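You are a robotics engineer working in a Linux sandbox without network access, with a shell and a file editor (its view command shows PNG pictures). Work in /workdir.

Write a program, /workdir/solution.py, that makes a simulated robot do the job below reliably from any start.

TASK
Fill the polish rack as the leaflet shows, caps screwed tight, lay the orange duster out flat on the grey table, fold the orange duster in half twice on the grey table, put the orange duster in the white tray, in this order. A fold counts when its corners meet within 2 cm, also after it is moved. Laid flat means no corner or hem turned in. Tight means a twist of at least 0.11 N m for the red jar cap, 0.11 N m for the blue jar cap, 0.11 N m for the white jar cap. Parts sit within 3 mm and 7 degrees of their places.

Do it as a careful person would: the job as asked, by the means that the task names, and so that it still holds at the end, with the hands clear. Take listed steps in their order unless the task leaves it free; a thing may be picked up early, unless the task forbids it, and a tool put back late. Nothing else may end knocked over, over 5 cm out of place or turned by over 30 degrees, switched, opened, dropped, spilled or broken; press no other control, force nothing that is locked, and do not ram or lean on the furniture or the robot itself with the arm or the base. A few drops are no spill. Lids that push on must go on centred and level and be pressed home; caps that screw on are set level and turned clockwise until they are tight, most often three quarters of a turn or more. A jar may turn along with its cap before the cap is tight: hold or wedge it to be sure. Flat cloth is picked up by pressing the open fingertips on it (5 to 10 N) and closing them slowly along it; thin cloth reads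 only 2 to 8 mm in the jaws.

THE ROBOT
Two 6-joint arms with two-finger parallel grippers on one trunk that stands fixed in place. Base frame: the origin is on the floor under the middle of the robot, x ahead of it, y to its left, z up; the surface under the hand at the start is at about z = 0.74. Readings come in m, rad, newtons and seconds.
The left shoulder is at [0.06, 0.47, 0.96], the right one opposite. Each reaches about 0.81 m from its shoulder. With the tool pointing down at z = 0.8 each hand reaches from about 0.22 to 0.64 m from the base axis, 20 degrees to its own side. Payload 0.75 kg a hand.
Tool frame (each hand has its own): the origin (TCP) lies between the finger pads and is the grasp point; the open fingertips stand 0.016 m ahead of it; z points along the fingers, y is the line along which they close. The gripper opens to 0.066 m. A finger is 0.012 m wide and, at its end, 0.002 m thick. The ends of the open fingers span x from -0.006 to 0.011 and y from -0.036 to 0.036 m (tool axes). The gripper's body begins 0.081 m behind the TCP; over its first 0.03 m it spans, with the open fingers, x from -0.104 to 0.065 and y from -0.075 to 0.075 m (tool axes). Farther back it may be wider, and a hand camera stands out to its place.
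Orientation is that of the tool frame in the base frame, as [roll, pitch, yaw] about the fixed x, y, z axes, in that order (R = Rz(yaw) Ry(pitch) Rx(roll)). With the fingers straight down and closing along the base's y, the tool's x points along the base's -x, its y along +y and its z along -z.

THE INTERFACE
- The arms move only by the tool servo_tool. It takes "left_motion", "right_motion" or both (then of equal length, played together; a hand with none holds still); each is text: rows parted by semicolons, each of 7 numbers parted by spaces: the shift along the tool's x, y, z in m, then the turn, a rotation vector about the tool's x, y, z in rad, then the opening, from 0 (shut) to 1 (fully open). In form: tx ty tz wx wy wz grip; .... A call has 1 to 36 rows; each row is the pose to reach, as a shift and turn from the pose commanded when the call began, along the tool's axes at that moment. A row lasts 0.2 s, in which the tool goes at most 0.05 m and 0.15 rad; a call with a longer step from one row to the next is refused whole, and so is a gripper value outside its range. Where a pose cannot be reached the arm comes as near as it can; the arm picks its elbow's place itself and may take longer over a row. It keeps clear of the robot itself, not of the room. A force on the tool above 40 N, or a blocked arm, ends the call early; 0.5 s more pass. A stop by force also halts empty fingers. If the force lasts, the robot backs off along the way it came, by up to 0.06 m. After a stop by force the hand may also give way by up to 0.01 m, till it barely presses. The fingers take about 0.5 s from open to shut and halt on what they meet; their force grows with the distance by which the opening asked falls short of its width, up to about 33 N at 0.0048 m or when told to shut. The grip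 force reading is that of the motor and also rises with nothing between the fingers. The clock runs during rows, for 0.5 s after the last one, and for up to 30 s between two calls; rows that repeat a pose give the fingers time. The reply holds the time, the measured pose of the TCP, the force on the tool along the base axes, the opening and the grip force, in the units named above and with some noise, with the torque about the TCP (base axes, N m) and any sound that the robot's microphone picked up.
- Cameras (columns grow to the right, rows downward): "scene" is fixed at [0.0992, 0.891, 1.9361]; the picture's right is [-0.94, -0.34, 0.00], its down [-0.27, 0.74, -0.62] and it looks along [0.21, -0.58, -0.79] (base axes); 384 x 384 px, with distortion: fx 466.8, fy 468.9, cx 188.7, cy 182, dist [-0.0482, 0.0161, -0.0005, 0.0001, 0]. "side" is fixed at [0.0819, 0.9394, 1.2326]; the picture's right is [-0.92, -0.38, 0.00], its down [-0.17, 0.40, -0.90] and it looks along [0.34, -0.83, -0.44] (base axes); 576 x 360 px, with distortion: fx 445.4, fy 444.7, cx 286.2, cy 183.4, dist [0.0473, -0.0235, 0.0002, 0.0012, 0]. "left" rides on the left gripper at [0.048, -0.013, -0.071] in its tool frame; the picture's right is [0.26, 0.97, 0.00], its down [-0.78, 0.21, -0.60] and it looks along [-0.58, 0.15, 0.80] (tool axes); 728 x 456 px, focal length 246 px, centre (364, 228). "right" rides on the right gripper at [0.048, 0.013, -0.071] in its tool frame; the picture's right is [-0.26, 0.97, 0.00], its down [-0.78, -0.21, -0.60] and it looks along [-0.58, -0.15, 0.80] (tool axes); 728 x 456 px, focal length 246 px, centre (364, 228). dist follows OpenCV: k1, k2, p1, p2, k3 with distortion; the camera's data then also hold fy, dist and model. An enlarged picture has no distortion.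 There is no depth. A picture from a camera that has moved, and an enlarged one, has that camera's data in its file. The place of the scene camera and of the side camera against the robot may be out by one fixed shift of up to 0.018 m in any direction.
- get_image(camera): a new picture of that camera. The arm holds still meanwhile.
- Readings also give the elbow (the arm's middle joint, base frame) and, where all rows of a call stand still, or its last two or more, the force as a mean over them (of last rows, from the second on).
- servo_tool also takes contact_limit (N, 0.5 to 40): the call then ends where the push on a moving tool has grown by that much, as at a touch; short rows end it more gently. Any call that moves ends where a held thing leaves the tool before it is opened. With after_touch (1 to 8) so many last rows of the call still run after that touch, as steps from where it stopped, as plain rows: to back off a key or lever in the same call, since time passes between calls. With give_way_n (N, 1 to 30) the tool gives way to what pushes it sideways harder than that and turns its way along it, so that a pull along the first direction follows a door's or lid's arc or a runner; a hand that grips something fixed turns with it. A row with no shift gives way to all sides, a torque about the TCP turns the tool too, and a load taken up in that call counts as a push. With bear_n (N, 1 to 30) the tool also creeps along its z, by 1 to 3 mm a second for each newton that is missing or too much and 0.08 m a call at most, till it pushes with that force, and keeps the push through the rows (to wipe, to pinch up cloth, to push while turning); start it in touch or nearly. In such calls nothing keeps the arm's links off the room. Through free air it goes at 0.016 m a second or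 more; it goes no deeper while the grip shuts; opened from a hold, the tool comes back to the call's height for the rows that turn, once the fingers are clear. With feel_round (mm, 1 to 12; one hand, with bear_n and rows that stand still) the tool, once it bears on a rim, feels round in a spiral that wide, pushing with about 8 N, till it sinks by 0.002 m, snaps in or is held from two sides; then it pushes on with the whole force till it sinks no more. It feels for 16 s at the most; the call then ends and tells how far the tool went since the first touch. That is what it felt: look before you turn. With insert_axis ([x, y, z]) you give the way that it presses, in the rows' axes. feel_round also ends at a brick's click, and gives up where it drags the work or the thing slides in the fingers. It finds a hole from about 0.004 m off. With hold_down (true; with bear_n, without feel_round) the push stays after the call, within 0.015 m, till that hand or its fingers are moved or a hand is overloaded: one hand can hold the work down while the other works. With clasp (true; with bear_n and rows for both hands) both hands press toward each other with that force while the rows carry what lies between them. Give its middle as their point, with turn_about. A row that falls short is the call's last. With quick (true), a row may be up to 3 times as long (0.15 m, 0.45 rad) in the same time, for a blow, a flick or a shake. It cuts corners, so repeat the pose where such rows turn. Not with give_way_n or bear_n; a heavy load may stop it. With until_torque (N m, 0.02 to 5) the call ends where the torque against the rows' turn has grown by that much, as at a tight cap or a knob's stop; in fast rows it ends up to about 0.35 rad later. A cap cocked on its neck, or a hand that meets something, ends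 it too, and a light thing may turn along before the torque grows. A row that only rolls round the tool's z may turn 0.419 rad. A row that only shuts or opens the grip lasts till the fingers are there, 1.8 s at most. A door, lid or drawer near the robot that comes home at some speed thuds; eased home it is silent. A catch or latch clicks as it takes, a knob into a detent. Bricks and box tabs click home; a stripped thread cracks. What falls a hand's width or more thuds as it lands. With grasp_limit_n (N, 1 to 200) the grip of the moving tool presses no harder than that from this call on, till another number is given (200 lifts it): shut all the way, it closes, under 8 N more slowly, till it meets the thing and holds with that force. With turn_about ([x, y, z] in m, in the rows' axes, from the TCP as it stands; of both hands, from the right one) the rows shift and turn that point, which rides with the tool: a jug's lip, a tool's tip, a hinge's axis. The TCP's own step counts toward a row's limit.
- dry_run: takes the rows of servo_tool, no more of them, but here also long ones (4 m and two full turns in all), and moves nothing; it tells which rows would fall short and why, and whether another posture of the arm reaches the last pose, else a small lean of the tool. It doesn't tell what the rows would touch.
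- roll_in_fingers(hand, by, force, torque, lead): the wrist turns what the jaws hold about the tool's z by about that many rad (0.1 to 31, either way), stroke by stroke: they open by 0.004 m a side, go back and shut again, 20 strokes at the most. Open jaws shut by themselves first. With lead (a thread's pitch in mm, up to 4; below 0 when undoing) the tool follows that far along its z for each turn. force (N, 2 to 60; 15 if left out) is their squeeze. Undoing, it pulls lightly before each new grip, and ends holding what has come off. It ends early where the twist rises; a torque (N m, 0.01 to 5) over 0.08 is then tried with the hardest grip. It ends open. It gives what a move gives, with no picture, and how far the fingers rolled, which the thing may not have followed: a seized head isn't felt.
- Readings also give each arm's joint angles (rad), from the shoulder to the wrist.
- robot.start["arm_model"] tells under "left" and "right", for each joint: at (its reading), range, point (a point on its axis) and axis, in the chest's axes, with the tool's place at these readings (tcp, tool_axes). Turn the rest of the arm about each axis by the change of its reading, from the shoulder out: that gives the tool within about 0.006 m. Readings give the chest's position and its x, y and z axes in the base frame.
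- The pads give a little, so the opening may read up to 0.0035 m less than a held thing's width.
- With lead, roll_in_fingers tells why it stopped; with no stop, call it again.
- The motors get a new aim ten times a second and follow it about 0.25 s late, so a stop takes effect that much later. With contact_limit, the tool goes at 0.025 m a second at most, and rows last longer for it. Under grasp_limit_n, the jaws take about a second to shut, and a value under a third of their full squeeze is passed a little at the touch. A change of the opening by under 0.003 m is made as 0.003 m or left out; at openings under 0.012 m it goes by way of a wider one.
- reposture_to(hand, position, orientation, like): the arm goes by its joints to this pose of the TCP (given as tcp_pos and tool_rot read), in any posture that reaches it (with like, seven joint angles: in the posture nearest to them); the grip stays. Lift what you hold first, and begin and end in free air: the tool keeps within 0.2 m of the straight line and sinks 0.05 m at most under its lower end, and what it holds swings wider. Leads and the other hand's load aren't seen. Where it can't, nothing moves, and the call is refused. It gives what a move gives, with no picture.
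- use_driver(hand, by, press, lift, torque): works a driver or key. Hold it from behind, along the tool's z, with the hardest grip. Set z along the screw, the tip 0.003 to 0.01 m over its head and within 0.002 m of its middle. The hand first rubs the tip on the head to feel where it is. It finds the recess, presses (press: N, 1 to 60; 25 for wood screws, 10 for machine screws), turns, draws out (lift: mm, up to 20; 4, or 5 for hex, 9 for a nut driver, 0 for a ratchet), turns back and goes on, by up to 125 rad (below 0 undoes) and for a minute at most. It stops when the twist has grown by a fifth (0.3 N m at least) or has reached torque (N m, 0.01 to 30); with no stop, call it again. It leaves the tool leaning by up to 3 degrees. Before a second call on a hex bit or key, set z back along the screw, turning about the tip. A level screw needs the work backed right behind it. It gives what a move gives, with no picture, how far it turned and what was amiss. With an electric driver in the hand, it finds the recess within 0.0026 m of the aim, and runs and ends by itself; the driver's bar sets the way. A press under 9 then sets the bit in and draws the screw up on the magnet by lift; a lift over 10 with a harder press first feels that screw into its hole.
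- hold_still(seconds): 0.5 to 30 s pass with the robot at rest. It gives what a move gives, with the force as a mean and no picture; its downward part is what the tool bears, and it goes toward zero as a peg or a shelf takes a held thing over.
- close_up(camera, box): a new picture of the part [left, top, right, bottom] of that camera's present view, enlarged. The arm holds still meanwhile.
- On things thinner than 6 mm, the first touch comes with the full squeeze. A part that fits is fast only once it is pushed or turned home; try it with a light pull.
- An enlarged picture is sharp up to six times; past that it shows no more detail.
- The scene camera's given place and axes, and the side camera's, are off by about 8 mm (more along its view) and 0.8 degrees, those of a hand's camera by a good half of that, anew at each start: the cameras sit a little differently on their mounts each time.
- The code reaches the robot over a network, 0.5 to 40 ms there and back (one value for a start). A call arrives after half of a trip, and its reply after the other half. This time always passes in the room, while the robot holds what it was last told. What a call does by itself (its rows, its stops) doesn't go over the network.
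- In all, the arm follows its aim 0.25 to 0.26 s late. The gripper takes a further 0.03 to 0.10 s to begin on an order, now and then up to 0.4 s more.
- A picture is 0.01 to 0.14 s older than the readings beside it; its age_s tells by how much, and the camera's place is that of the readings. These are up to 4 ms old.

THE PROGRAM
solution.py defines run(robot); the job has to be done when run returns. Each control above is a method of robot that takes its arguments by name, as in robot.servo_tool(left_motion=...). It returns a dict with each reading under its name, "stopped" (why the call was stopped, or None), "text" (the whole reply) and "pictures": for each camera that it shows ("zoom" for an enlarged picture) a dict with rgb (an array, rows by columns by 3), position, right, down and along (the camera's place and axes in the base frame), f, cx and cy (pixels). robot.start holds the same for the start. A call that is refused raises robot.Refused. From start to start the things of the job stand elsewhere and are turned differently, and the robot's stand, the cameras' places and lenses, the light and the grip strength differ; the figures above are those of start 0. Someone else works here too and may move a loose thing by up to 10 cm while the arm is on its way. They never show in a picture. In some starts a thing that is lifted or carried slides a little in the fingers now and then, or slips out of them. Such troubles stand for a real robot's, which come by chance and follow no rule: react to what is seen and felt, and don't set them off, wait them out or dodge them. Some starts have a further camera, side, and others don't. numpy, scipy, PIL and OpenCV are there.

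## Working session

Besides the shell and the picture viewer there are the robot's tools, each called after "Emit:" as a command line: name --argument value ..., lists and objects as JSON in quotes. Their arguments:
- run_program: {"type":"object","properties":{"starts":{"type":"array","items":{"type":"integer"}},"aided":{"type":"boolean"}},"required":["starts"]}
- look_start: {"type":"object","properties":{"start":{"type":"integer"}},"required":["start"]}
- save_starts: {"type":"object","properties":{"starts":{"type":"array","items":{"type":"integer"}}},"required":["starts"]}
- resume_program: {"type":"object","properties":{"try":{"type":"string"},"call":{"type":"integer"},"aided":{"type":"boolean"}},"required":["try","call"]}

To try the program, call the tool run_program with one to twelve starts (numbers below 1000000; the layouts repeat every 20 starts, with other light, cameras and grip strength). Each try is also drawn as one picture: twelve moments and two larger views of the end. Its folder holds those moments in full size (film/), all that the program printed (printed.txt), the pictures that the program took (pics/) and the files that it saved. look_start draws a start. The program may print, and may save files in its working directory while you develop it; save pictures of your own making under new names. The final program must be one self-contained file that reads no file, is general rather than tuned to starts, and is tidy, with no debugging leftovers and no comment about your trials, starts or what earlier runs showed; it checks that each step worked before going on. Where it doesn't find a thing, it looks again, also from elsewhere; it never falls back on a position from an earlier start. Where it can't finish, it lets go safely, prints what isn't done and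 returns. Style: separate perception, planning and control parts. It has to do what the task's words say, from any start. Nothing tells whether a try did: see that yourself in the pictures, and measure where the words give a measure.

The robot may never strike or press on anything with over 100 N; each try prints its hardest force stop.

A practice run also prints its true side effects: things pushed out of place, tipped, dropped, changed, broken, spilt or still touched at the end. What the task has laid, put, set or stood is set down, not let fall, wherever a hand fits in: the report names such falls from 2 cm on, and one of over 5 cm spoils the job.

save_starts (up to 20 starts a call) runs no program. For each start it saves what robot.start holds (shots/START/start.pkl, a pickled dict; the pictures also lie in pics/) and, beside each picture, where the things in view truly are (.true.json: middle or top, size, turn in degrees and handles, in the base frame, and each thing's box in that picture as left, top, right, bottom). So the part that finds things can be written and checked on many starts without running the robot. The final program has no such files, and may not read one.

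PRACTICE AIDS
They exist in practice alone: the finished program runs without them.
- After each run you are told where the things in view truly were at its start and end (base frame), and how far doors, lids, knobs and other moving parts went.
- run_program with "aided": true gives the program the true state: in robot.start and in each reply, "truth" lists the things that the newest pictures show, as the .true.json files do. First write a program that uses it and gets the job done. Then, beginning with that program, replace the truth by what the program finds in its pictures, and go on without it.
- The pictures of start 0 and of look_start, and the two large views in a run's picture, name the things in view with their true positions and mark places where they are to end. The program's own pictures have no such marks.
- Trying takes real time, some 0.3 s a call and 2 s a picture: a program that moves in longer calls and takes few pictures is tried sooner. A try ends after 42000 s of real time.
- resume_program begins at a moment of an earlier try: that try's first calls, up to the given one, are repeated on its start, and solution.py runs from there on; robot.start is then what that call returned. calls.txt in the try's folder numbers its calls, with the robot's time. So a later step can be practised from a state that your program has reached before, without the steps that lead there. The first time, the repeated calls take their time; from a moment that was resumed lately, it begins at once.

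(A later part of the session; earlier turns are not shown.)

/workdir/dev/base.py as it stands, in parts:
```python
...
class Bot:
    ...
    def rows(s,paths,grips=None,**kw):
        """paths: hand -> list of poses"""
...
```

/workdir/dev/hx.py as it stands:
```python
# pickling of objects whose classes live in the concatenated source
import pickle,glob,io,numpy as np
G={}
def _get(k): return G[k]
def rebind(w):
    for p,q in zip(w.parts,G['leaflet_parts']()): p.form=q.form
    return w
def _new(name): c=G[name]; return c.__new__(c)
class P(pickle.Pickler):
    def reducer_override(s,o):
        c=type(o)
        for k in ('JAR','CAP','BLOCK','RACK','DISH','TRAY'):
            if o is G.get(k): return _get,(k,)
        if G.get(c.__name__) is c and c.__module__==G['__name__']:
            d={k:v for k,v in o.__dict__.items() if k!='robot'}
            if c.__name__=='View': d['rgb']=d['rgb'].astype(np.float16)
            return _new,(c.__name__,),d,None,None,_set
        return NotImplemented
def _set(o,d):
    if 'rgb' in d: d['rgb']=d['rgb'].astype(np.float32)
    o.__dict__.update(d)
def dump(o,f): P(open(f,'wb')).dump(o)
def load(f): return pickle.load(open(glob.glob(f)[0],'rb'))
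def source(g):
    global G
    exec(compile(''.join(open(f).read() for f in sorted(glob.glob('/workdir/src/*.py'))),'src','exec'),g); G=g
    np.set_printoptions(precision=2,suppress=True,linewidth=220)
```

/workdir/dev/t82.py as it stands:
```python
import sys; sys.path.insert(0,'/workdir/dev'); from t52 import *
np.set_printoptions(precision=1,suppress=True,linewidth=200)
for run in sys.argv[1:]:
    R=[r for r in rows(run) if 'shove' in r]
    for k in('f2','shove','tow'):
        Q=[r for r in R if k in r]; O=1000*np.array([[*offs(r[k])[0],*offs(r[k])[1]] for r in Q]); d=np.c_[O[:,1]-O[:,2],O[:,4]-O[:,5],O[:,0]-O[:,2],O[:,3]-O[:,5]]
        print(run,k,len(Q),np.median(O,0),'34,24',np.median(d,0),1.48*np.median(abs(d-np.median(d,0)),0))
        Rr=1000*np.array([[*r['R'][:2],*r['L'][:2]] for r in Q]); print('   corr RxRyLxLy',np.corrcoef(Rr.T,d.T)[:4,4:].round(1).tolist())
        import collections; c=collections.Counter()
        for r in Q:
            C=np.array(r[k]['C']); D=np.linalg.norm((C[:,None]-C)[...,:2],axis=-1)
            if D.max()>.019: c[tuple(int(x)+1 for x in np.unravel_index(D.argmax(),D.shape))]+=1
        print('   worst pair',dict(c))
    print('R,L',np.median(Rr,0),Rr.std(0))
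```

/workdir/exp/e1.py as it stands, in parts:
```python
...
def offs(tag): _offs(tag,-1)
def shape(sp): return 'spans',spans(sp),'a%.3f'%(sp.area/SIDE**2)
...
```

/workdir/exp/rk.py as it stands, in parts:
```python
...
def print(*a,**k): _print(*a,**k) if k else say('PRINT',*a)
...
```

```bash
cd /workdir && cp dev/final_v120.py solution.py && sync && python dev/t52.py 122 | cut -c1-170 && python dev/t82.py 122
```

```text
620 361 0.22 4 0.5 1.1 sh -3 n267 [3.8, 3.8] L 6  5  3 R 7  5  5 | 5 12 -1 / 7  8  3 M 15 | 8 16 -1 / -1 -10 -11 M 19 done
620 591 0.22 4 0.5 1.1 sh 2 n269 [4.5, 4.2] L 7  4  5 R -2  3  6 | 4  4 -9 / 6  6  8 M 13 | 6  7 -10 / 2 -1  5 M 18 done
620 754 0.15 4 0.5 0.85 sh -4 n274 [5.1, 3.8] L 12  0  4 R 1  0  6 | -1  7 -12 / 11  6  7 M 19 | 1 10 -12 / 3 -2  4 M 22 done
620 932 0.22 1 0.5 1.1 sh 2 n265 [4.2, 4.2] L 19  2  4 R 0 -1 13 | 1  4 -17 / 17 12  7 M 22 | 4  8 -10 / 9  4  2 M 18 done
620 1088 0.15 4 0.8 1.1 sh 2 n262 [4.2, 4.2] L 3  5  5 R -5  3  6 | 4 11 -9 / 3 -3  0 M 20 | 6 11 -9 / -9 -10 -5 M 21 done
621 219 0.15 4 0.5 1.1 sh -5 n265 [4.1, 4.1] L 16  3  0 R 3 -4 13 | 1 12 -10 / 17  9  9 M 22 table gate
621 394 0.22 4 0.5 0.85 sh 0 n267 [4.3, 4.3] L 10 12  3 R 16 12  0 | 11 14  3 / 12  7 -8 M 22 table gate
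621 542 0.15 1 0.5 0.85 sh -2 n268 [4.3, 4.3] L 4 -2  9 R -5  3  6 | -2  4 -18 / 3  1  9 M 23 table gate
621 653 0.15 4 0.8 0.85 sh 3 n268 [4.3, 4.3] L 5  4  5 R 0  4 10 | 4 10 -9 / 6  5 -3 M 21 | 4 11 -8 / -6 -6 -5 M 19 done
621 865 0.15 4 0.8 1.1 sh -3 n267 [4.1, 4.1] L -2  2 14 R 2  0  6 | 2  7 -11 / 2  2  3 M 18 | 4 10 -11 / -1 -6 -1 M 21 done
621 1052 0.22 4 0.5 1.1 sh 2 n265 [4.1, 4.1] L -1  2  5 R 3  4 13 | 4  8 -13 / 0  1 -1 M 21 | 3  7 -16 / 0 -1  0 M 23 done
622 270 0.15 1 0.5 0.85 sh 2 n262 [4.0, 4.2] L 8  2  5 R -3  0  6 | 2  7 -15 / 6  2  6 M 22 | 2  6 -13 / -2 -1  4 M 20 done
622 467 0.15 1 0.8 1.1 sh -2 n270 [4.0, 4.0] L -7  8  8 R 1  6  5 | 8 11 -2 / -6 -6 -6 M 13 | 10 15 -1 /-21 -21 -16 M 26 done
622 714 0.15 1 0.5 0.85 sh-10 n263 [4.0, 4.0] L 3  1 13 R 8  3  3 | 1  6 -22 / 2  7  3 M 28 table gate
622 856 0.22 4 0.5 0.85 sh -4 n268 [4.0, 4.0] L 7  6  6 R 4  4  6 | 6 10 -3 / 7  2  0 M 13 | 8 11 -7 / 3 -1  2 M 18 done
622 1104 0.15 1 0.5 1.1 sh -2 n265 [4.6, 4.2] L 16 22 20 R 5 11  3 | 23 25 11 / 17 18 15 M 31 table gate
623 144 0.22 1 0.8 1.1 sh 5 n265 [4.2, 4.2] L -7  7  1 R 1  9 13 | 7  4 -11 / -8  4 10 M 25 table gate
623 296 0.22 4 0.8 0.85 sh 2 n266 [3.8, 4.2] L -8  7  1 R 2  9  9 | 8  8 -6 /-10 -2 -1 M 17 | 6  6 -11 /-17 -10 -8 M 19 duster's corne
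623 609 0.22 1 0.8 1.1 sh -1 n263 [4.6, 4.2] L 2  5  8 R 5  6  3 | 5  7 -11 / 2 -1 -6 M 19 | 6 11 -5 /-21 -24 -29 M 29 done
623 763 0.15 1 0.5 1.1 sh -3 n271 [4.2, 4.2] L 8  0  4 R -3 -3  5 | -2 11 -14 / 8 13  7 M 26 table gate
623 924 0.22 1 0.8 0.85 sh -5 n268 [4.6, 4.2] L 8  5  4 R 5  5  3 | 4  8 -10 / 9 10  9 M 17 | 8 10 -8 / 4  4  3 M 17 done
623 1132 0.15 4 0.8 1.1 sh -5 n265 [4.2, 4.6] L -6  4  5 R 8  5  7 | 5 12 -7 / -5 -4 -23 M 27 table gate
624 247 0.15 1 0.5 1.1 sh -4 n262 [4.0, 4.0] L 1  4  5 R 8  3  4 | 5  9 -9 / 0 -1 -5 M 18 | 5  9 -13 / -8 -13 -13 M 22 done
624 476 0.22 1 0.8 0.85 sh -4 n268 [5.7, 4.0] L 9  5  7 R 5  6  8 | 6  8 -9 / 10 10  9 M 17 | 7 12 -8 / 1 -4 -1 M 20 done
624 672 0.15 4 0.8 0.85 sh -1 n264 [4.0, 4.0] L 10  6  6 R 12  4  1 | 7 11 -5 / 11  6 -2 M 18 | 7 14 -3 / 2 -9 -19 M 23 done
624 839 0.22 1 0.8 1.1 sh 2 n267 [4.6, 4.4] L 7  7  4 R 13  6  0 | 7  6 -6 / 7 15  2 M 18 | 9 12  0 / 4  7 -10 M 22 done
625 137 0.15 1 0.8 0.85 sh 3 n266 [4.2, 4.2] L 1  4 11 R 6  6  5 | 5  8 -8 / 2  9  8 M 16 | 7 13 -3 / -2 -1  0 M 16 done
625 301 0.22 1 0.8 0.85 sh -1 n270 [6.0, 4.4] L 3  6  6 R -2  7  6 | 6  5 -6 / 2  3  7 M 13 | 8  9 -7 / -8 -5  2 M 18 done
625 540 0.15 4 0.5 0.85 sh -6 n269 [4.2, 4.2] L 0  5 10 R 6  4  6 | 6 11 -4 / 2 -1 -4 M 15 | 9 14 -5 / 1 -7 -7 M 19 done
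625 710 0.22 1 0.5 1.1 sh 2 n271 [8.3, 4.2] L 34  3  0 R -4  5  7 | 3 -3 -14 / 35 34 30 M 35 table gate
625 870 0.15 4 0.8 1.1 sh -3 n260 [6.2, 7.8] L 2 -1  6 R -9  1  6 | -1 13 -8 / 2 -9  1 M 23 table gate
625 998 0.15 1 0.8 0.85 sh -6 n267 [4.2, 4.2] L 5  1  5 R 6  0  5 | 1  7 -15 / 4  7  5 M 22 table gate
626 148 0.22 1 0.8 0.85 sh 2 n270 [4.4, 7.4] L 1  5  8 R 5  5  7 | 6 10 -6 / 1  3  2 M 16 | 8 10 -12 / -1  0  3 M 22 done
626 330 0.22 1 0.8 1.1 sh 8 n266 [5.2, 6.3] L-14 15  7 R -3 10 12 | 13 11 -4 /-13 -2  1 M 22 table gate
626 513 0.15 1 0.8 1.1 sh 2 n270 [7.0, 4.4] L 7  5 11 R 5  5  3 | 5 10 -7 / 7 15 15 M 18 | 7 13 -7 /-14 -2  3 M 21 done
626 854 0.15 4 0.5 1.1 sh 6 n269 [4.4, 7.8] L 11  6  2 R 4  0  6 | 4  6 -15 / 11  6 -2 M 23 table gate
626 957 0.15 1 0.5 1.1 sh -1 n266 [4.4, 4.4] L 9  2  8 R 6  1 10 | 4  9 -9 / 9 10  9 M 18 | 3  8 -13 / 1  1  0 M 21 done
626 1175 0.15 4 0.8 0.85 sh 5 n269 [5.2, 6.7] L 3  8 10 R -3  7  5 | 7 13 -2 / 3  0  4 M 15 | 8 16  1 /-18 -18 -13 M 24 done
627 154 0.22 1 0.8 0.85 sh 6 n267 [4.1, 6.8] L 1 23 11 R 24 25 10 | 24 17 22 / 5  2 -21 M 30 table gate
627 286 0.15 4 0.8 1.1 sh -5 n269 [4.4, 4.1] L 13  4  2 R 6  4  1 | 4  7 -12 / 12 15 11 M 19 | 3  5 -16 / 5 10 15 M 22 done
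627 485 0.22 1 0.8 0.85 sh -7 n270 [3.7, 6.1] L-14  9  7 R 5 12  5 | 11 14  0 /-14 -1 -9 M 18 | 12 16  2 /-28 -12 -12 M 31 done
627 746 0.22 4 0.8 0.85 sh -4 n270 [4.1, 3.7] L -4  7 10 R 6  5  3 | 7 13  0 / -4 -6 -7 M 14 | 9 16  1 /-21 -22 -20 M 27 done
628 151 0.15 4 0.8 1.1 sh 2 n270 [4.4, 4.2] L 8  5  5 R -2  2  6 | 3  8 -10 / 7  4  4 M 18 | 5 10 -9 / 3  1  3 M 19 done
628 326 0.22 1 0.5 1.1 sh -5 n263 [4.2, 4.4] L 15  3  0 R 2 -2  7 | 3 10 -11 / 15 16 17 M 21 table gate
628 689 0.15 4 0.8 0.85 sh 3 n262 [7.2, 4.0] L -6 11 12 R 14 11  4 | 11 16  1 / -6 -6 -13 M 17 | 10 15 -2 /-18 -19 -19 M 25 done
628 853 0.22 1 0.5 0.85 sh 0 n269 [7.0, 4.4] L 12  5  3 R 4  4  4 | 5  8 -11 / 13 15 14 M 19 | 5  9 -8 / 5  8  6 M 17 done
628 1098 0.22 4 0.5 1.1 sh 4 n260 [4.6, 8.4] L 18  2  0 R 0  2  6 | 1  7 -11 / 18 18 20 M 22 | 4 10 -7 / 5  1  4 M 17 done
629 127 0.22 4 0.5 1.1 sh 0 n266 [4.1, 4.4] L 11  4  3 R 0  3 17 | 4 10 -8 / 10  9 11 M 18 | 4  9 -12 / 4  3  7 M 21 done
629 285 0.22 4 0.8 0.85 sh 10 n263 [5.1, 3.9] L 10  7  5 R -2  1  6 | 5  7 -12 / 9  6  9 M 19 | 6  7 -14 / 3  3  9 M 22 done
629 594 0.15 4 0.8 0.85 sh -1 n263 [8.3, 4.4] L 11 11  3 R 11  6  0 | 9 10 -5 / 10 14  5 M 17 | 9 11  1 / 4  8 -4 M 16 done
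629 880 0.22 1 0.5 1.1 sh 1 n268 [3.9, 6.2] L 10  4  1 R 4  1 13 | 5 20  2 / 10 17 14 M 26 table gate
629 1000 0.22 4 0.8 0.85 sh -2 n266 [4.1, 3.9] L -8  6  1 R 2  8 18 | 6 10 -3 / -7 -14 -13 M 17 | 11 15  3 /-26 -28 -24 M 32 folded duster 
629 1147 0.15 4 0.5 1.1 sh -2 n268 [4.1, 4.1] L 6 -2  4 R-11  0  6 | -2  2 -19 / 6 -5  8 M 25 table gate
630 195 0.15 4 0.5 0.85 sh 6 n267 [4.4, 4.4] L 9  7  9 R 0  2 14 | 7 13 -7 / 10 10 11 M 20 | 7 13 -6 / 4  4  2 M 19 done
630 432 0.15 1 0.8 0.85 sh 4 n266 [4.4, 4.8] L 14  4  0 R 6  2  5 | 4 21  4 / 15 20 16 M 29 table gate
630 585 0.15 4 0.8 1.1 sh 2 n261 [4.4, 6.8] L 0  7  5 R 8  7 -1 | 7 11 -3 / 0  0 -4 M 15 | 11 31 19 / -6 -104 -115 M117 folded duster 
630 730 0.22 4 0.8 1.1 sh 3 n268 [4.3, 4.3] L 6  4 12 R 0  2 13 | 2  2 -19 / 5  0 -13 M 28 table gate
630 871 0.15 1 0.5 1.1 sh 1 n269 [4.4, 4.9] L 12  4  5 R 3 -1  5 | 3  9 -10 / 12 16 14 M 18 | 5 12 -7 / 3  4  2 M 19 done
630 1048 0.15 4 0.8 0.85 sh 4 n268 [4.4, 4.4] L 10  5  5 R 6  6  1 | 5 11 -6 / 10  9  6 M 16 | 6 14  0 / 2  2 -4 M 16 done
631 206 0.15 4 0.5 1.1 sh 0 n267 [4.3, 7.9] L 3  2 11 R 4  2  6 | 2  7 -13 / 3  3  2 M 20 | 2  7 -14 / -6 -4 -3 M 22 done
631 401 0.22 1 0.8 0.85 sh-12 n265 [4.3, 4.3] L -6  1 19 R -2  4  9 | 3  8 -12 / -1 -2 -5 M 20 | 7 13 -9 /-24 -23 -19 M 26 done
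631 549 0.22 1 0.8 0.85 sh 1 n270 [4.7, 6.1] L 15  5  0 R 1  1  6 | 3 -2 -19 / 13 17 19 M 27 table gate
631 723 0.22 1 0.8 0.85 sh 1 n265 [4.3, 3.2] L -3  9  4 R 12 10  1 | 10  5  3 / 1  6 -8 M 14 | 11  9  2 / -3  3 -14 M 18 done
631 903 0.15 1 0.8 0.85 sh -1 n268 [6.5, 4.3] L 10  1  4 R 7  1  6 | 1 14 -2 / 9 15 14 M 21 table gate
631 1012 0.22 1 0.5 1.1 sh 0 n269 [4.3, 4.7] L -6  2  9 R -7  6  8 | 3  8 -8 / -6  1  5 M 16 | 6 14 -2 /-19 -16 -11 M 22 done
122 f2 65 [ 4.5  8.7 -8.9  6.2  5.7  5. ] 34,24 [17.2  1.4 13.   0.8] [4.  4.3 4.1 5.2]
   corr RxRyLxLy [[-0.5, 0.8, -0.3, 0.5], [-0.8, 0.5, -0.3, 0.2], [0.2, -0.0, 0.1, 0.2], [-0.7, 0.5, -0.2, 0.3]]
   worst pair {(3, 4): 19, (2, 4): 5, (1, 3): 4, (1, 2): 1, (1, 4): 3}
122 shove 65 [ 4.4  9.2 -7.7  5.2  4.4  3.9] 34,24 [17.4  2.  12.   1.3] [3.8 3.6 4.2 5.1]
   corr RxRyLxLy [[-0.5, 0.8, -0.3, 0.5], [-0.8, 0.5, -0.3, 0.2], [0.2, -0.0, 0.1, 0.2], [-0.7, 0.5, -0.2, 0.3]]
   worst pair {(3, 4): 18, (2, 4): 4, (1, 3): 5, (1, 2): 1, (1, 4): 3}
122 tow 44 [ 6.5 10.9 -6.8 -1.1 -2.  -2.2] 34,24 [17.6 -1.6 13.2 -0.7] [3.2 4.1 4.  5. ]
   corr RxRyLxLy [[-0.4, 0.7, -0.3, 0.4], [-0.6, 0.3, -0.4, 0.1], [0.2, 0.1, 0.1, 0.0], [-0.6, 0.4, -0.3, 0.1]]
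   worst pair {(3, 4): 14, (1, 3): 7, (2, 4): 3, (1, 4): 3, (1, 2): 1}
R,L [3.9 4.2 5.6 5. ] [4.8 2.9 7.3 2.5]
```

```bash
cd /workdir; cat > dev/t86.py <<'EOF'
import sys; sys.path.insert(0,'/workdir/dev'); from t52 import *
np.set_printoptions(precision=1,suppress=True,linewidth=200)
for run in sys.argv[1:]:
    R=[r for r in rows(run) if 'shove' in r]
    P=np.array([r['par'] for r in R]); 
    V=1000*np.array([[*r['L'][:2],*r['R'][:2],*offs(r['shove'])[0],*offs(r['shove'])[1],offs(r['shove'])[2],offs(r['tow'])[2] if 'tow' in r else np.nan] for r in R])
    print(run,len(R),'pass',np.mean((V[:,-2]<19.3)&(V[:,-1]<19)).round(2),'   Lx Ly Rx Ry o2 o3 o4 s2 s3 s4 M Mtow')
    for j in range(P.shape[1]):
        for v in np.unique(P[:,j]):
            m=P[:,j]==v; print(' par',j,v,m.sum(),np.nanmedian(V[m],0),'pass %.2f'%np.mean((V[m,-2]<19.3)&(V[m,-1]<19)))
EOF
python dev/t86.py 122; ls runs | cut -c1-3 | uniq | tail -15 | tr '\n' ' '
```

```text
122 65 pass 0.22    Lx Ly Rx Ry o2 o3 o4 s2 s3 s4 M Mtow
 par 0 0.15 34 [ 6.4  4.   4.4  2.9  3.4 10.6 -7.4  5.1  4.5  4.  19.2 21.2] pass 0.21
 par 0 0.22 31 [ 6.   5.   2.4  5.   5.   8.3 -7.8  5.2  4.4  2.1 18.2 20.6] pass 0.23
 par 1 1.0 33 [ 6.8  4.4  4.8  5.   4.6  8.7 -9.1  5.6  7.5  7.1 20.2 21.2] pass 0.18
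 par 1 4.0 32 [ 6.1  5.   2.7  4.   4.2 10.5 -7.   5.   2.3  1.3 18.3 21. ] pass 0.25
 par 2 0.5 28 [  9.    3.3   3.    2.5   2.9   8.8 -10.1   8.9   6.8   7.2  20.3  19.2] pass 0.21
 par 2 0.8 37 [ 2.7  5.2  4.9  5.2  5.4 10.5 -6.   2.5  2.5  0.6 18.  21.6] pass 0.22
 par 3 0.85 32 [ 5.1  5.2  4.9  4.6  5.3 10.4 -5.7  4.2  4.4  3.6 18.2 19.6] pass 0.31
 par 3 1.1 33 [ 6.8  4.   2.   3.   3.3  9.  -9.4  6.   5.1  3.9 20.2 21.3] pass 0.12
108 109 110 111 112 113 114 115 116 117 118 119 120 121 122 
```

```bash
cd /workdir; python dev/t86.py 114 115 116 117 118 119 2>&1 | cut -c1-130
```

```text
Traceback (most recent call last):
  File "/workdir/dev/t86.py", line 7, in <module>
    print(run,len(R),'pass',np.mean((V[:,-2]<19.3)&(V[:,-1]<19)).round(2),'   Lx Ly Rx Ry o2 o3 o4 s2 s3 s4 M Mtow')
                                     ~^^^^^^
IndexError: too many indices for array: array is 1-dimensional, but 2 were indexed
```

```bash
cd /workdir && for r in 111 114 115 116 117 118 119; do echo $r $(cat runs/$r*/rec.txt 2>/dev/null | wc -l); done; for r in 115 116 117 118; do python dev/t86.py $r 2>/dev/null | cut -c1-130; done; cat exp/r2.py; python dev/t52.py 114 | cut -c1-140 | head -70
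```

```text
111 68
114 0
115 0
116 74
117 0
118 0
119 0
116 72 pass 0.39    Lx Ly Rx Ry o2 o3 o4 s2 s3 s4 M Mtow
 par 0 0.15 34 [ 8.9  5.1  8.   4.1  4.8  9.  -7.   8.9  7.9  2.4 17.4 18.4] pass 0.44
 par 0 0.25 38 [ 8.5  7.5  8.   6.   7.6 11.5 -5.2  8.   6.7  0.4 18.9 18.4] pass 0.34
 par 1 2.0 40 [ 8.9  7.1  8.6  4.1  6.3 10.1 -6.7  8.7  9.   2.5 18.1 19. ] pass 0.33
 par 1 5.0 32 [ 8.4  6.3  7.9  6.   6.9 10.8 -5.1  7.8  5.  -0.1 17.5 17.7] pass 0.47
# no rack; the cloth sequence again and again with random settings
exec(open('/workdir/exp/lg.py').read())
MINUTES=globals().get('MINUTES',100)
RackWork.fill=lambda w:None
_tow=DusterWork.tow
def tow(w,stack):
    D.stage='shove'; inspect_dev(w,stack,TABLE,[(p,.35) for p in(-20,20,70,110)])
    _tow(w,stack)
DusterWork.tow=tow
def again(w):
    global SKEWS,TWIST,SLANT,BIAS,WIDTH1
    rng=np.random.default_rng(start_no())
    for attempt in range(40):
        SKEWS=(rng.choice([0,0,.1]),)*2; TWIST=rng.choice([0,.12,.3]); SLANT=rng.choice([0,0,.1]); BIAS=rng.choice([-.001,.002]); WIDTH1=rng.choice([.038,.046])
        note('par',[SKEWS[0],TWIST,SLANT,BIAS*1000,WIDTH1*1000]); hold=w.spread_out(attempt>0); say('par',np.round(D.rec['par'],3).tolist())
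        try:
            strip=w.fold_once(hold); C=C4()[D.order]; L,R=C[1]-C[0],C[2]-C[3]
            if not(.005<L[1]<.014 and .003<R[1]<.015 and -.004<L[0]<.015 and R[0]<.015): raise Setback('skip f2')
            stack=w.fold_twice(strip)
            if true_max()>22: raise Setback('skip staging')
            w.put_away(stack); stack=Spread(D.views,TABLE+.016); inspect_dev(w,stack,TABLE+.004,[(p,.45) for p in(-20,20,110,140)]); say('DONE',offs()); flush('done')
        except Setback as e: say('FAIL',D.stage,e); flush(e); w.let_go()
DusterWork.fold_and_put_away=again
DusterWork.put_back=lambda w:None
def main(robot):
    begin(robot)
    try: job(robot)
    except Cap: say('cap')
```

```bash
cd /workdir && ls -d runs/114* runs/115* runs/117* runs/118*; ls runs/114*/ | head -20; grep -n "TWIST\|SLANT" -r dev/src_v*/ exp/*.py 2>/dev/null | cut -c1-260 | head -20; ls -d dev/src_v*; python dev/t52.py 116 | cut -c1-140
```

```text
runs/114_start560
runs/114_start561
runs/114_start562
runs/114_start563
runs/114_start564
runs/114_start566
runs/114_start567
runs/114_start572
runs/114_start574
runs/114_start575
runs/114_start577
runs/114_start579
runs/115_start432
runs/117_start608
runs/118_start608
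runs/114_start560/:
v

runs/114_start561/:
v

runs/114_start562/:
v

runs/114_start563/:
v

runs/114_start564/:
v

runs/114_start566/:
v

runs/114_start567/:
v
dev/src_v100/k_rack_job.py:5:TIGHT_TWIST = 0.11
dev/src_v100/k_rack_job.py:193:            if np.mean(sorted(twists)[-2:]) > TIGHT_TWIST + 0.08:
dev/src_v100/k_rack_job.py:195:        return np.median(twists) > TIGHT_TWIST + 0.02
dev/src_v115/k_rack_job.py:5:TIGHT_TWIST = 0.11
dev/src_v115/k_rack_job.py:200:            if np.mean(sorted(twists)[-2:]) > TIGHT_TWIST + 0.08:
dev/src_v115/k_rack_job.py:202:        return np.median(twists) > TIGHT_TWIST + 0.02
dev/src_v120/k_rack_job.py:5:TIGHT_TWIST = 0.11
dev/src_v120/k_rack_job.py:200:            if np.mean(sorted(twists)[-2:]) > TIGHT_TWIST + 0.08:
dev/src_v120/k_rack_job.py:202:        return np.median(twists) > TIGHT_TWIST + 0.02
exp/r2.py:11:    global SKEWS,TWIST,SLANT,BIAS,WIDTH1
exp/r2.py:14:        SKEWS=(rng.choice([0,0,.1]),)*2; TWIST=rng.choice([0,.12,.3]); SLANT=rng.choice([0,0,.1]); BIAS=rng.choice([-.001,.002]); WIDTH1=rng.choice([.038,.046])
exp/r2.py:15:        note('par',[SKEWS[0],TWIST,SLANT,BIAS*1000,WIDTH1*1000]); hold=w.spread_out(attempt>0); say('par',np.round(D.rec['par'],3).tolist())
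dev/src_v100
dev/src_v115
dev/src_v120
600 464 0.15 2 sh -4 n271 [4.1, 3.9] L 8  2  2 R 5  1  5 | 2  6 -10 / 8  7  2 M 17 | 5  8 -12 / 2  3  6 M 20 done
600 633 0.25 2 sh 0 n269 [3.9, 6.2] L 12  7 -1 R 5  4  9 | 6  8 -9 / 13 13  9 M 17 | 7  9 -11 / 6  5  8 M 21 done
600 816 0.25 5 sh -3 n262 [4.4, 4.6] L 5 14  3 R 19 14  0 | 13 13  3 / 6  6 -9 M 17 | 14 16  9 / 1  1 -14 M 17 done
600 1093 0.25 5 sh -1 n271 [5.1, 3.9] L 10 10  0 R 11  7  7 | 9 12 -13 / 11  5 -33 M 49 table gate
600 1221 0.15 5 sh -4 n271 [4.4, 6.2] L 13  2  1 R 5  4  4 | 3 11 -6 / 13 14 11 M 18 | 4 12 -5 / 5  4  3 M 16 done
600 1391 0.25 5 sh -2 n268 [4.4, 4.6] L 12  7  1 R 12  6  5 | 6 10 -6 / 12  9 -1 M 19 | 9 13 -2 / 2  0 -10 M 18 done
600 1556 0.25 2 sh 2 n268 [5.3, 4.4] L-10 24  3 R 24 26  0 first fold is 
600 1659 0.15 2 sh -3 n268 [3.9, 3.9] L 14  3 -2 R 5  4  5 | 3  8 -6 / 13 15 14 M 17 | 5 13 -5 / 1 -5  0 M 18 done
603 566 0.15 2 sh -3 n262 [4.4, 4.1] L 8  6  5 R 9  5  0 | 6  8 -8 / 9 11  6 M 17 | 7 11 -6 / 3  5  1 M 17 done
603 788 0.15 2 sh 8 n269 [3.7, 4.1] L 7 10  2 R 6  5 10 | 8 13  0 / 8  4  0 M 14 | 10 14 -3 / 3  1 -7 M 18 done
603 1028 0.15 2 sh 7 n264 [4.4, 4.1] L 15  8  0 R 10  4  1 | 8  9 -11 / 17 16 11 M 20 | 8 10 -12 / 8 10 14 M 22 done
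603 1232 0.25 2 sh 3 n270 [7.8, 4.4] L 12  8  5 R 14  7  1 | 8 11 -5 / 12 11 -3 M 21 | 10 17  6 / 4 -2 -21 M 25 done
603 1557 0.15 2 sh -7 n270 [4.1, 4.1] L 5  2  6 R 8  4  2 | 1  7 -12 / 5  6  3 M 19 | 4 13 -2 / 2 -5 -17 M 19 done
604 698 0.15 2 sh 0 n268 [4.2, 4.3] L 2 11  4 R 12  8  8 | 11 11 -6 / 2  2 -7 M 19 | 12 13 -5 / 0 -8 -16 M 23 done
604 1028 0.15 2 sh -1 n271 [4.5, 4.5] L 12  4  0 R 10  8  0 | 4  4 -10 / 13 19 14 M 19 | 5  8 -8 / 5  8  5 M 17 done
604 1379 0.25 2 sh 1 n269 [6.1, 4.3] L 6  9  7 R 7  8  6 | 8  9 -15 / 5  1 -16 M 32 table gate
604 1561 0.25 2 sh 2 n269 [4.0, 7.6] L 9  8  6 R 6  3  4 | 8 12 -6 / 10  8  5 M 18 | 7 12 -7 / 1 -3 -3 M 19 done
604 1732 0.25 5 sh -3 n267 [5.0, 4.3] L 10  8  5 R 5  7  7 | 9 10 -6 / 9  9  4 M 17 | 10 12 -4 / 2  4  1 M 16 done
606 495 0.25 5 sh 0 n267 [4.6, 4.3] L 17  4  0 R 4  4 15 | 5  8 -10 / 15 15 12 M 18 | 7  9 -8 / 6  9  6 M 18 done
606 686 0.15 5 sh 0 n273 [6.2, 6.4] L 37 19 17 R 4  7 11 | 17 22  3 / 31 25 24 M 36 | 4  9 -8 / 3 -2 -6 M 17 done
606 961 0.25 2 sh -1 n270 [6.2, 4.2] L 16  4 -3 R 7  4  2 | 2  3 -20 / 17 15  0 M 28 table gate
606 1263 0.15 2 sh 0 n264 [4.3, 4.5] L 10  5  6 R 13  3  0 | 4  6 -10 / 9 10  1 M 18 | 6  9 -5 / 3  5 -8 M 19 done
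606 1409 0.25 2 sh 4 n265 [4.5, 6.0] L 8 19  1 R 17 15 -1 | 19 13 -29 / 7 20  5 M 48 table gate
606 1532 0.15 2 sh 2 n269 [4.2, 4.2] L 7  8  4 R 6  4  6 | 7 11 -5 / 8  6  3 M 16 | 6 10 -9 / 1 -3 -1 M 19 done
606 1760 0.15 2 sh 7 n265 [4.8, 4.3] L 6  8  5 R 8  5 -1 | 8 10 -3 / 6  8 -1 M 16 | 9 12 -2 / -1  3 -6 M 17 done
608 536 0.15 5 sh 0 n268 [6.7, 4.3] L 23 20  9 R 10  6 -3 | 18 21  9 / 24 24 15 M 32 | 6 11 -2 / 1 -3 -14 M 17 done
608 726 0.15 5 sh 4 n267 [4.1, 5.2] L 6  7  5 R 10  7  2 | 7  8 -7 / 6  4  1 M 15 | 6  9 -5 / 2  0 -9 M 16 done
608 923 0.25 2 sh -7 n267 [4.1, 4.3] L 4  6 18 R 8  4  6 | 8 11 -7 / 8  3 -5 M 20 | 9 11 -8 / 2  2 -1 M 20 done
608 1117 0.25 2 sh 4 n266 [4.6, 4.6] L 5 19  0 R 20 23  2 | 17 17  1 / 7  4 -24 M 35 table gate
608 1347 0.25 5 sh -2 n268 [4.1, 4.1] L -1  5 22 R 6  7  5 | 9 12 -3 / 6  6  3 M 15 | 10 13 -5 / -2 -3  0 M 18 done
608 1545 0.25 5 sh -3 n263 [4.6, 4.6] L 11  9  7 R 13  2  0 | 8 10 -8 / 11 17  8 M 20 | 8 13 -2 / 4  9 -6 M 21 done
608 1725 0.15 2 sh 1 n266 [4.1, 4.1] L 10  7  4 R 6  6  6 | 7  9 -6 / 9  1 -2 M 16 | 8 10 -3 / 2  0 -13 M 18 done
609 505 0.25 5 sh 1 n269 [6.3, 4.7] L 26 18  8 R 8  5 -1 | 18 19  2 / 27 27 25 M 33 table gate
609 659 0.25 2 sh 1 n266 [4.5, 4.7] L 6  8  4 R 10  5 10 | 8 12 -4 / 5  8  3 M 17 | 9 13 -5 / -1 -1 -3 M 18 done
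609 925 0.25 5 sh 0 n272 [4.3, 5.0] L 4  5  5 R 3  7 11 | 5  7 -8 / 4  4  5 M 15 | 9 11 -6 /-18 -18 -11 M 21 done
609 1231 0.15 2 sh 0 n267 [4.3, 4.5] L 5  2 15 R 7  3  4 | 2  5 -18 / 7 12  8 M 23 table gate
609 1627 0.25 5 sh 4 n263 [5.0, 4.7] L 8  7  5 R 7  6  1 | 7  6 -10 / 7  3  7 M 17 | 7  4 -14 / 1  7 13 M 24 done
611 681 0.25 5 sh 0 n267 [2.8, 4.4] left hand has 
611 713 0.15 5 sh 10 n262 [4.2, 4.4] L 5  8  6 R 9  6  5 | 8 10 -3 / 4  1 -4 M 14 | 8 12  1 / -1 -2 -11 M 14 done
611 1231 0.15 2 sh 3 n273 [7.6, 4.2] L 1 10  4 R 13 10 10 | 11 15  7 / 1  2 -7 M 15 | 14 19 11 /-16 -15 -22 M 24 done
611 1473 0.25 2 sh -1 n266 [4.8, 4.2] L 14  8  3 R 9  4  3 | 8  9 -9 / 14 13  7 M 18 | 9 11 -5 / 3  0 -3 M 17 done
613 538 0.15 5 sh -3 n272 [6.7, 4.0] L 12  1  8 R 7  0  7 | 1  8 -11 / 12  0 -5 M 21 | 4 10 -9 / 2 -9 -16 M 22 done
613 731 0.25 5 sh 11 n260 [4.2, 6.1] L 2 12  4 R 4  8 14 | 10 14  1 / 2  1 -2 M 14 | 11 15  2 / 0 -2 -6 M 15 done
613 939 0.25 5 sh -1 n265 [6.7, 7.0] L 9  4  2 R 7  5 16 | 4 10 -6 / 9  5  0 M 17 | 5 11 -7 / 2 -6 -7 M 18 done
613 1137 0.25 2 sh 0 n270 [4.3, 7.0] L 8  7  5 R 7  7  2 | 8 10 -5 / 5  3 -4 M 17 | 8 10 -5 / -2 -4 -4 M 16 done
613 1283 0.25 5 sh 1 n268 [4.3, 4.3] L 9  8  5 R 15  6  1 | 8 15 -1 / 9  0 -13 M 23 table gate
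613 1408 0.25 5 sh -9 n268 [4.3, 4.2] L 7  5  5 R 6  1  5 | 5 11 -7 / 7  5  1 M 18 | 7 13 -5 / 2  0 -2 M 17 done
613 1638 0.15 5 sh -1 n270 [4.0, 4.0] L 5  6  8 R 8  8  2 | 8 14  2 / 6 -1 -8 M 15 | 9 15  2 / -1 -9 -13 M 17 done
614 477 0.25 2 sh-14 n263 [4.1, 4.1] L 4  5  8 R 9  2  9 | 6  8 -8 / 5  6  0 M 17 | 6 11 -8 / 0 -5 -6 M 19 done
614 770 0.15 2 sh -6 n268 [3.8, 4.1] L 9  4  1 R 7  4  4 | 4  7 -9 / 9 11  8 M 17 | 5 12 -8 / 2 -3 -1 M 20 done
614 964 0.25 5 sh -3 n266 [4.1, 4.1] L-13 15  0 R 8 18  4 | 17  0  2 /-13  7  3 M 26 table gate
614 1078 0.15 5 sh 3 n268 [4.3, 4.1] L 7  5  6 R 10  5 10 | 3  9 -6 / 8  3 -2 M 16 | 5 11 -8 / 2 -6 -9 M 20 done
614 1366 0.15 2 sh 1 n267 [5.5, 3.8] L 10  9  0 R 14  1  0 | 8 10 -4 / 11 14  0 M 20 | 9 12 -6 / 4  1 -13 M 23 done
614 1527 0.15 2 sh 0 n269 [4.1, 4.1] L 9  3  1 R 6  2  4 | 4  7 -11 / 11 10  8 M 18 | 3  9 -11 / 7  0  3 M 20 done
617 552 0.25 2 sh -2 n271 [6.0, 8.0] L 11  8  3 R 12  5  0 | 8 10 -5 / 11 21 13 M 23 | 10 14  1 / 2 10 -3 M 18 done
617 742 0.15 2 sh 1 n267 [6.9, 4.1] L 11  5  1 R 6  8  1 | 5  4 -10 / 11 18 15 M 19 | 5  7 -11 / 4  8 11 M 18 done
617 949 0.15 2 sh -1 n267 [4.1, 4.1] L 15  4  0 R 15  3 -1 | 3  6 -10 / 15 17  5 M 20 | 6 10 -8 / 5  2 -12 M 23 done
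617 1114 0.25 5 sh 3 n265 [4.4, 4.6] L 2 17 15 R 24 19  0 | 18 13  4 / 4  7 -19 M 27 table gate
617 1238 0.15 5 sh 0 n266 [4.1, 4.4] L 10  4  5 R 4  1  7 | 4  6 -10 / 10 11  7 M 16 | 6  9 -6 / 5  6 -4 M 18 done
617 1492 0.15 2 sh 2 n268 [3.9, 7.6] L 9  9  0 R 12  7  5 | 7 11 -5 / 10 12  6 M 17 | 9 13 -4 / 3  0  0 M 17 done
617 1662 0.15 5 sh -3 n268 [4.1, 4.1] L 8  2  3 R 10 -1  4 | 1  7 -13 / 7  3 -1 M 20 | 2  8 -14 / 4 -4 -2 M 22 done
618 635 0.15 5 sh -6 n264 [3.5, 4.1] L 7  4  9 R 6  3  4 | 4  7 -10 / 6  1 -2 M 17 | 6  9 -9 / 1 -6 -8 M 18 done
618 886 0.25 5 sh -4 n271 [5.5, 4.9] L 7  3 11 R 8  6  6 | 3  8 -7 / 7  2 -4 M 16 | 6 10 -6 / 0 -5 -11 M 17 done
618 1050 0.15 2 sh -2 n266 [4.1, 3.8] L 11  3  6 R 4 -1  5 | 3  6 -12 / 10  5  4 M 18 | 5  8 -10 / 3 -1 -6 M 19 done
618 1199 0.25 5 sh 2 n271 [3.8, 4.1] L 10  6  3 R 7  4  5 | 7  8 -11 / 11  6  0 M 21 | 8  9 -10 / 3 -1 -12 M 23 done
618 1404 0.25 5 sh -2 n267 [5.8, 6.7] L 6  6  5 R 7  7  4 | 7  5 -12 / 7 10  7 M 18 | 6  2 -14 / -3 -76 -82 M 83 folded duster 
618 1575 0.25 2 sh -4 n268 [4.9, 4.1] L 15  3 -2 R 16 -1 -1 | 3  7 -7 / 15  8  4 M 15 | 5 12 -7 / 3 -9 -10 M 18 done
619 544 0.15 2 sh -7 n266 [3.9, 5.3] L 5  4  4 R 5  1  7 | 4  7 -10 / 5  7  5 M 17 | 2  7 -14 / -1 -2  1 M 21 done
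619 707 0.25 2 sh 1 n269 [4.4, 4.4] L 28 25 15 R 11 10 -1 | 26 29 15 / 27 28 26 M 40 | 9 12 -1 / 1  1 -3 M 14 done
619 919 0.25 5 sh -5 n265 [6.2, 3.9] L 12  4  7 R 8  2  6 | 5 12 -8 / 13  8  1 M 21 | 5 12 -8 / 3 -4 -6 M 20 done
619 1137 0.25 2 sh 0 n264 [4.1, 4.4] L 7  4 12 R 6  4 11 | 4 15 -1 / 7 13 10 M 20 | 5 16  0 / 3 15  5 M 22 done
619 1369 0.25 5 sh -9 n269 [4.4, 4.6] L 18  1  0 R 8 -2  4 | -2 14 -6 / 17  3  1 M 21 table gate
619 1556 0.25 2 sh 0 n266 [4.4, 3.9] L 3 20  8 R 22 22  0 | 20 14 11 / 4 12 -2 M 21 | 22 18 18 /-10  1 -23 M 29 done
619 1755 0.15 2 sh -3 n267 [4.1, 4.1] L 24 18  1 R 10  2  4 | 18 24  3 / 26 29 22 M 38 | 2  8 -9 / 3 -1 -3 M 17 done
```

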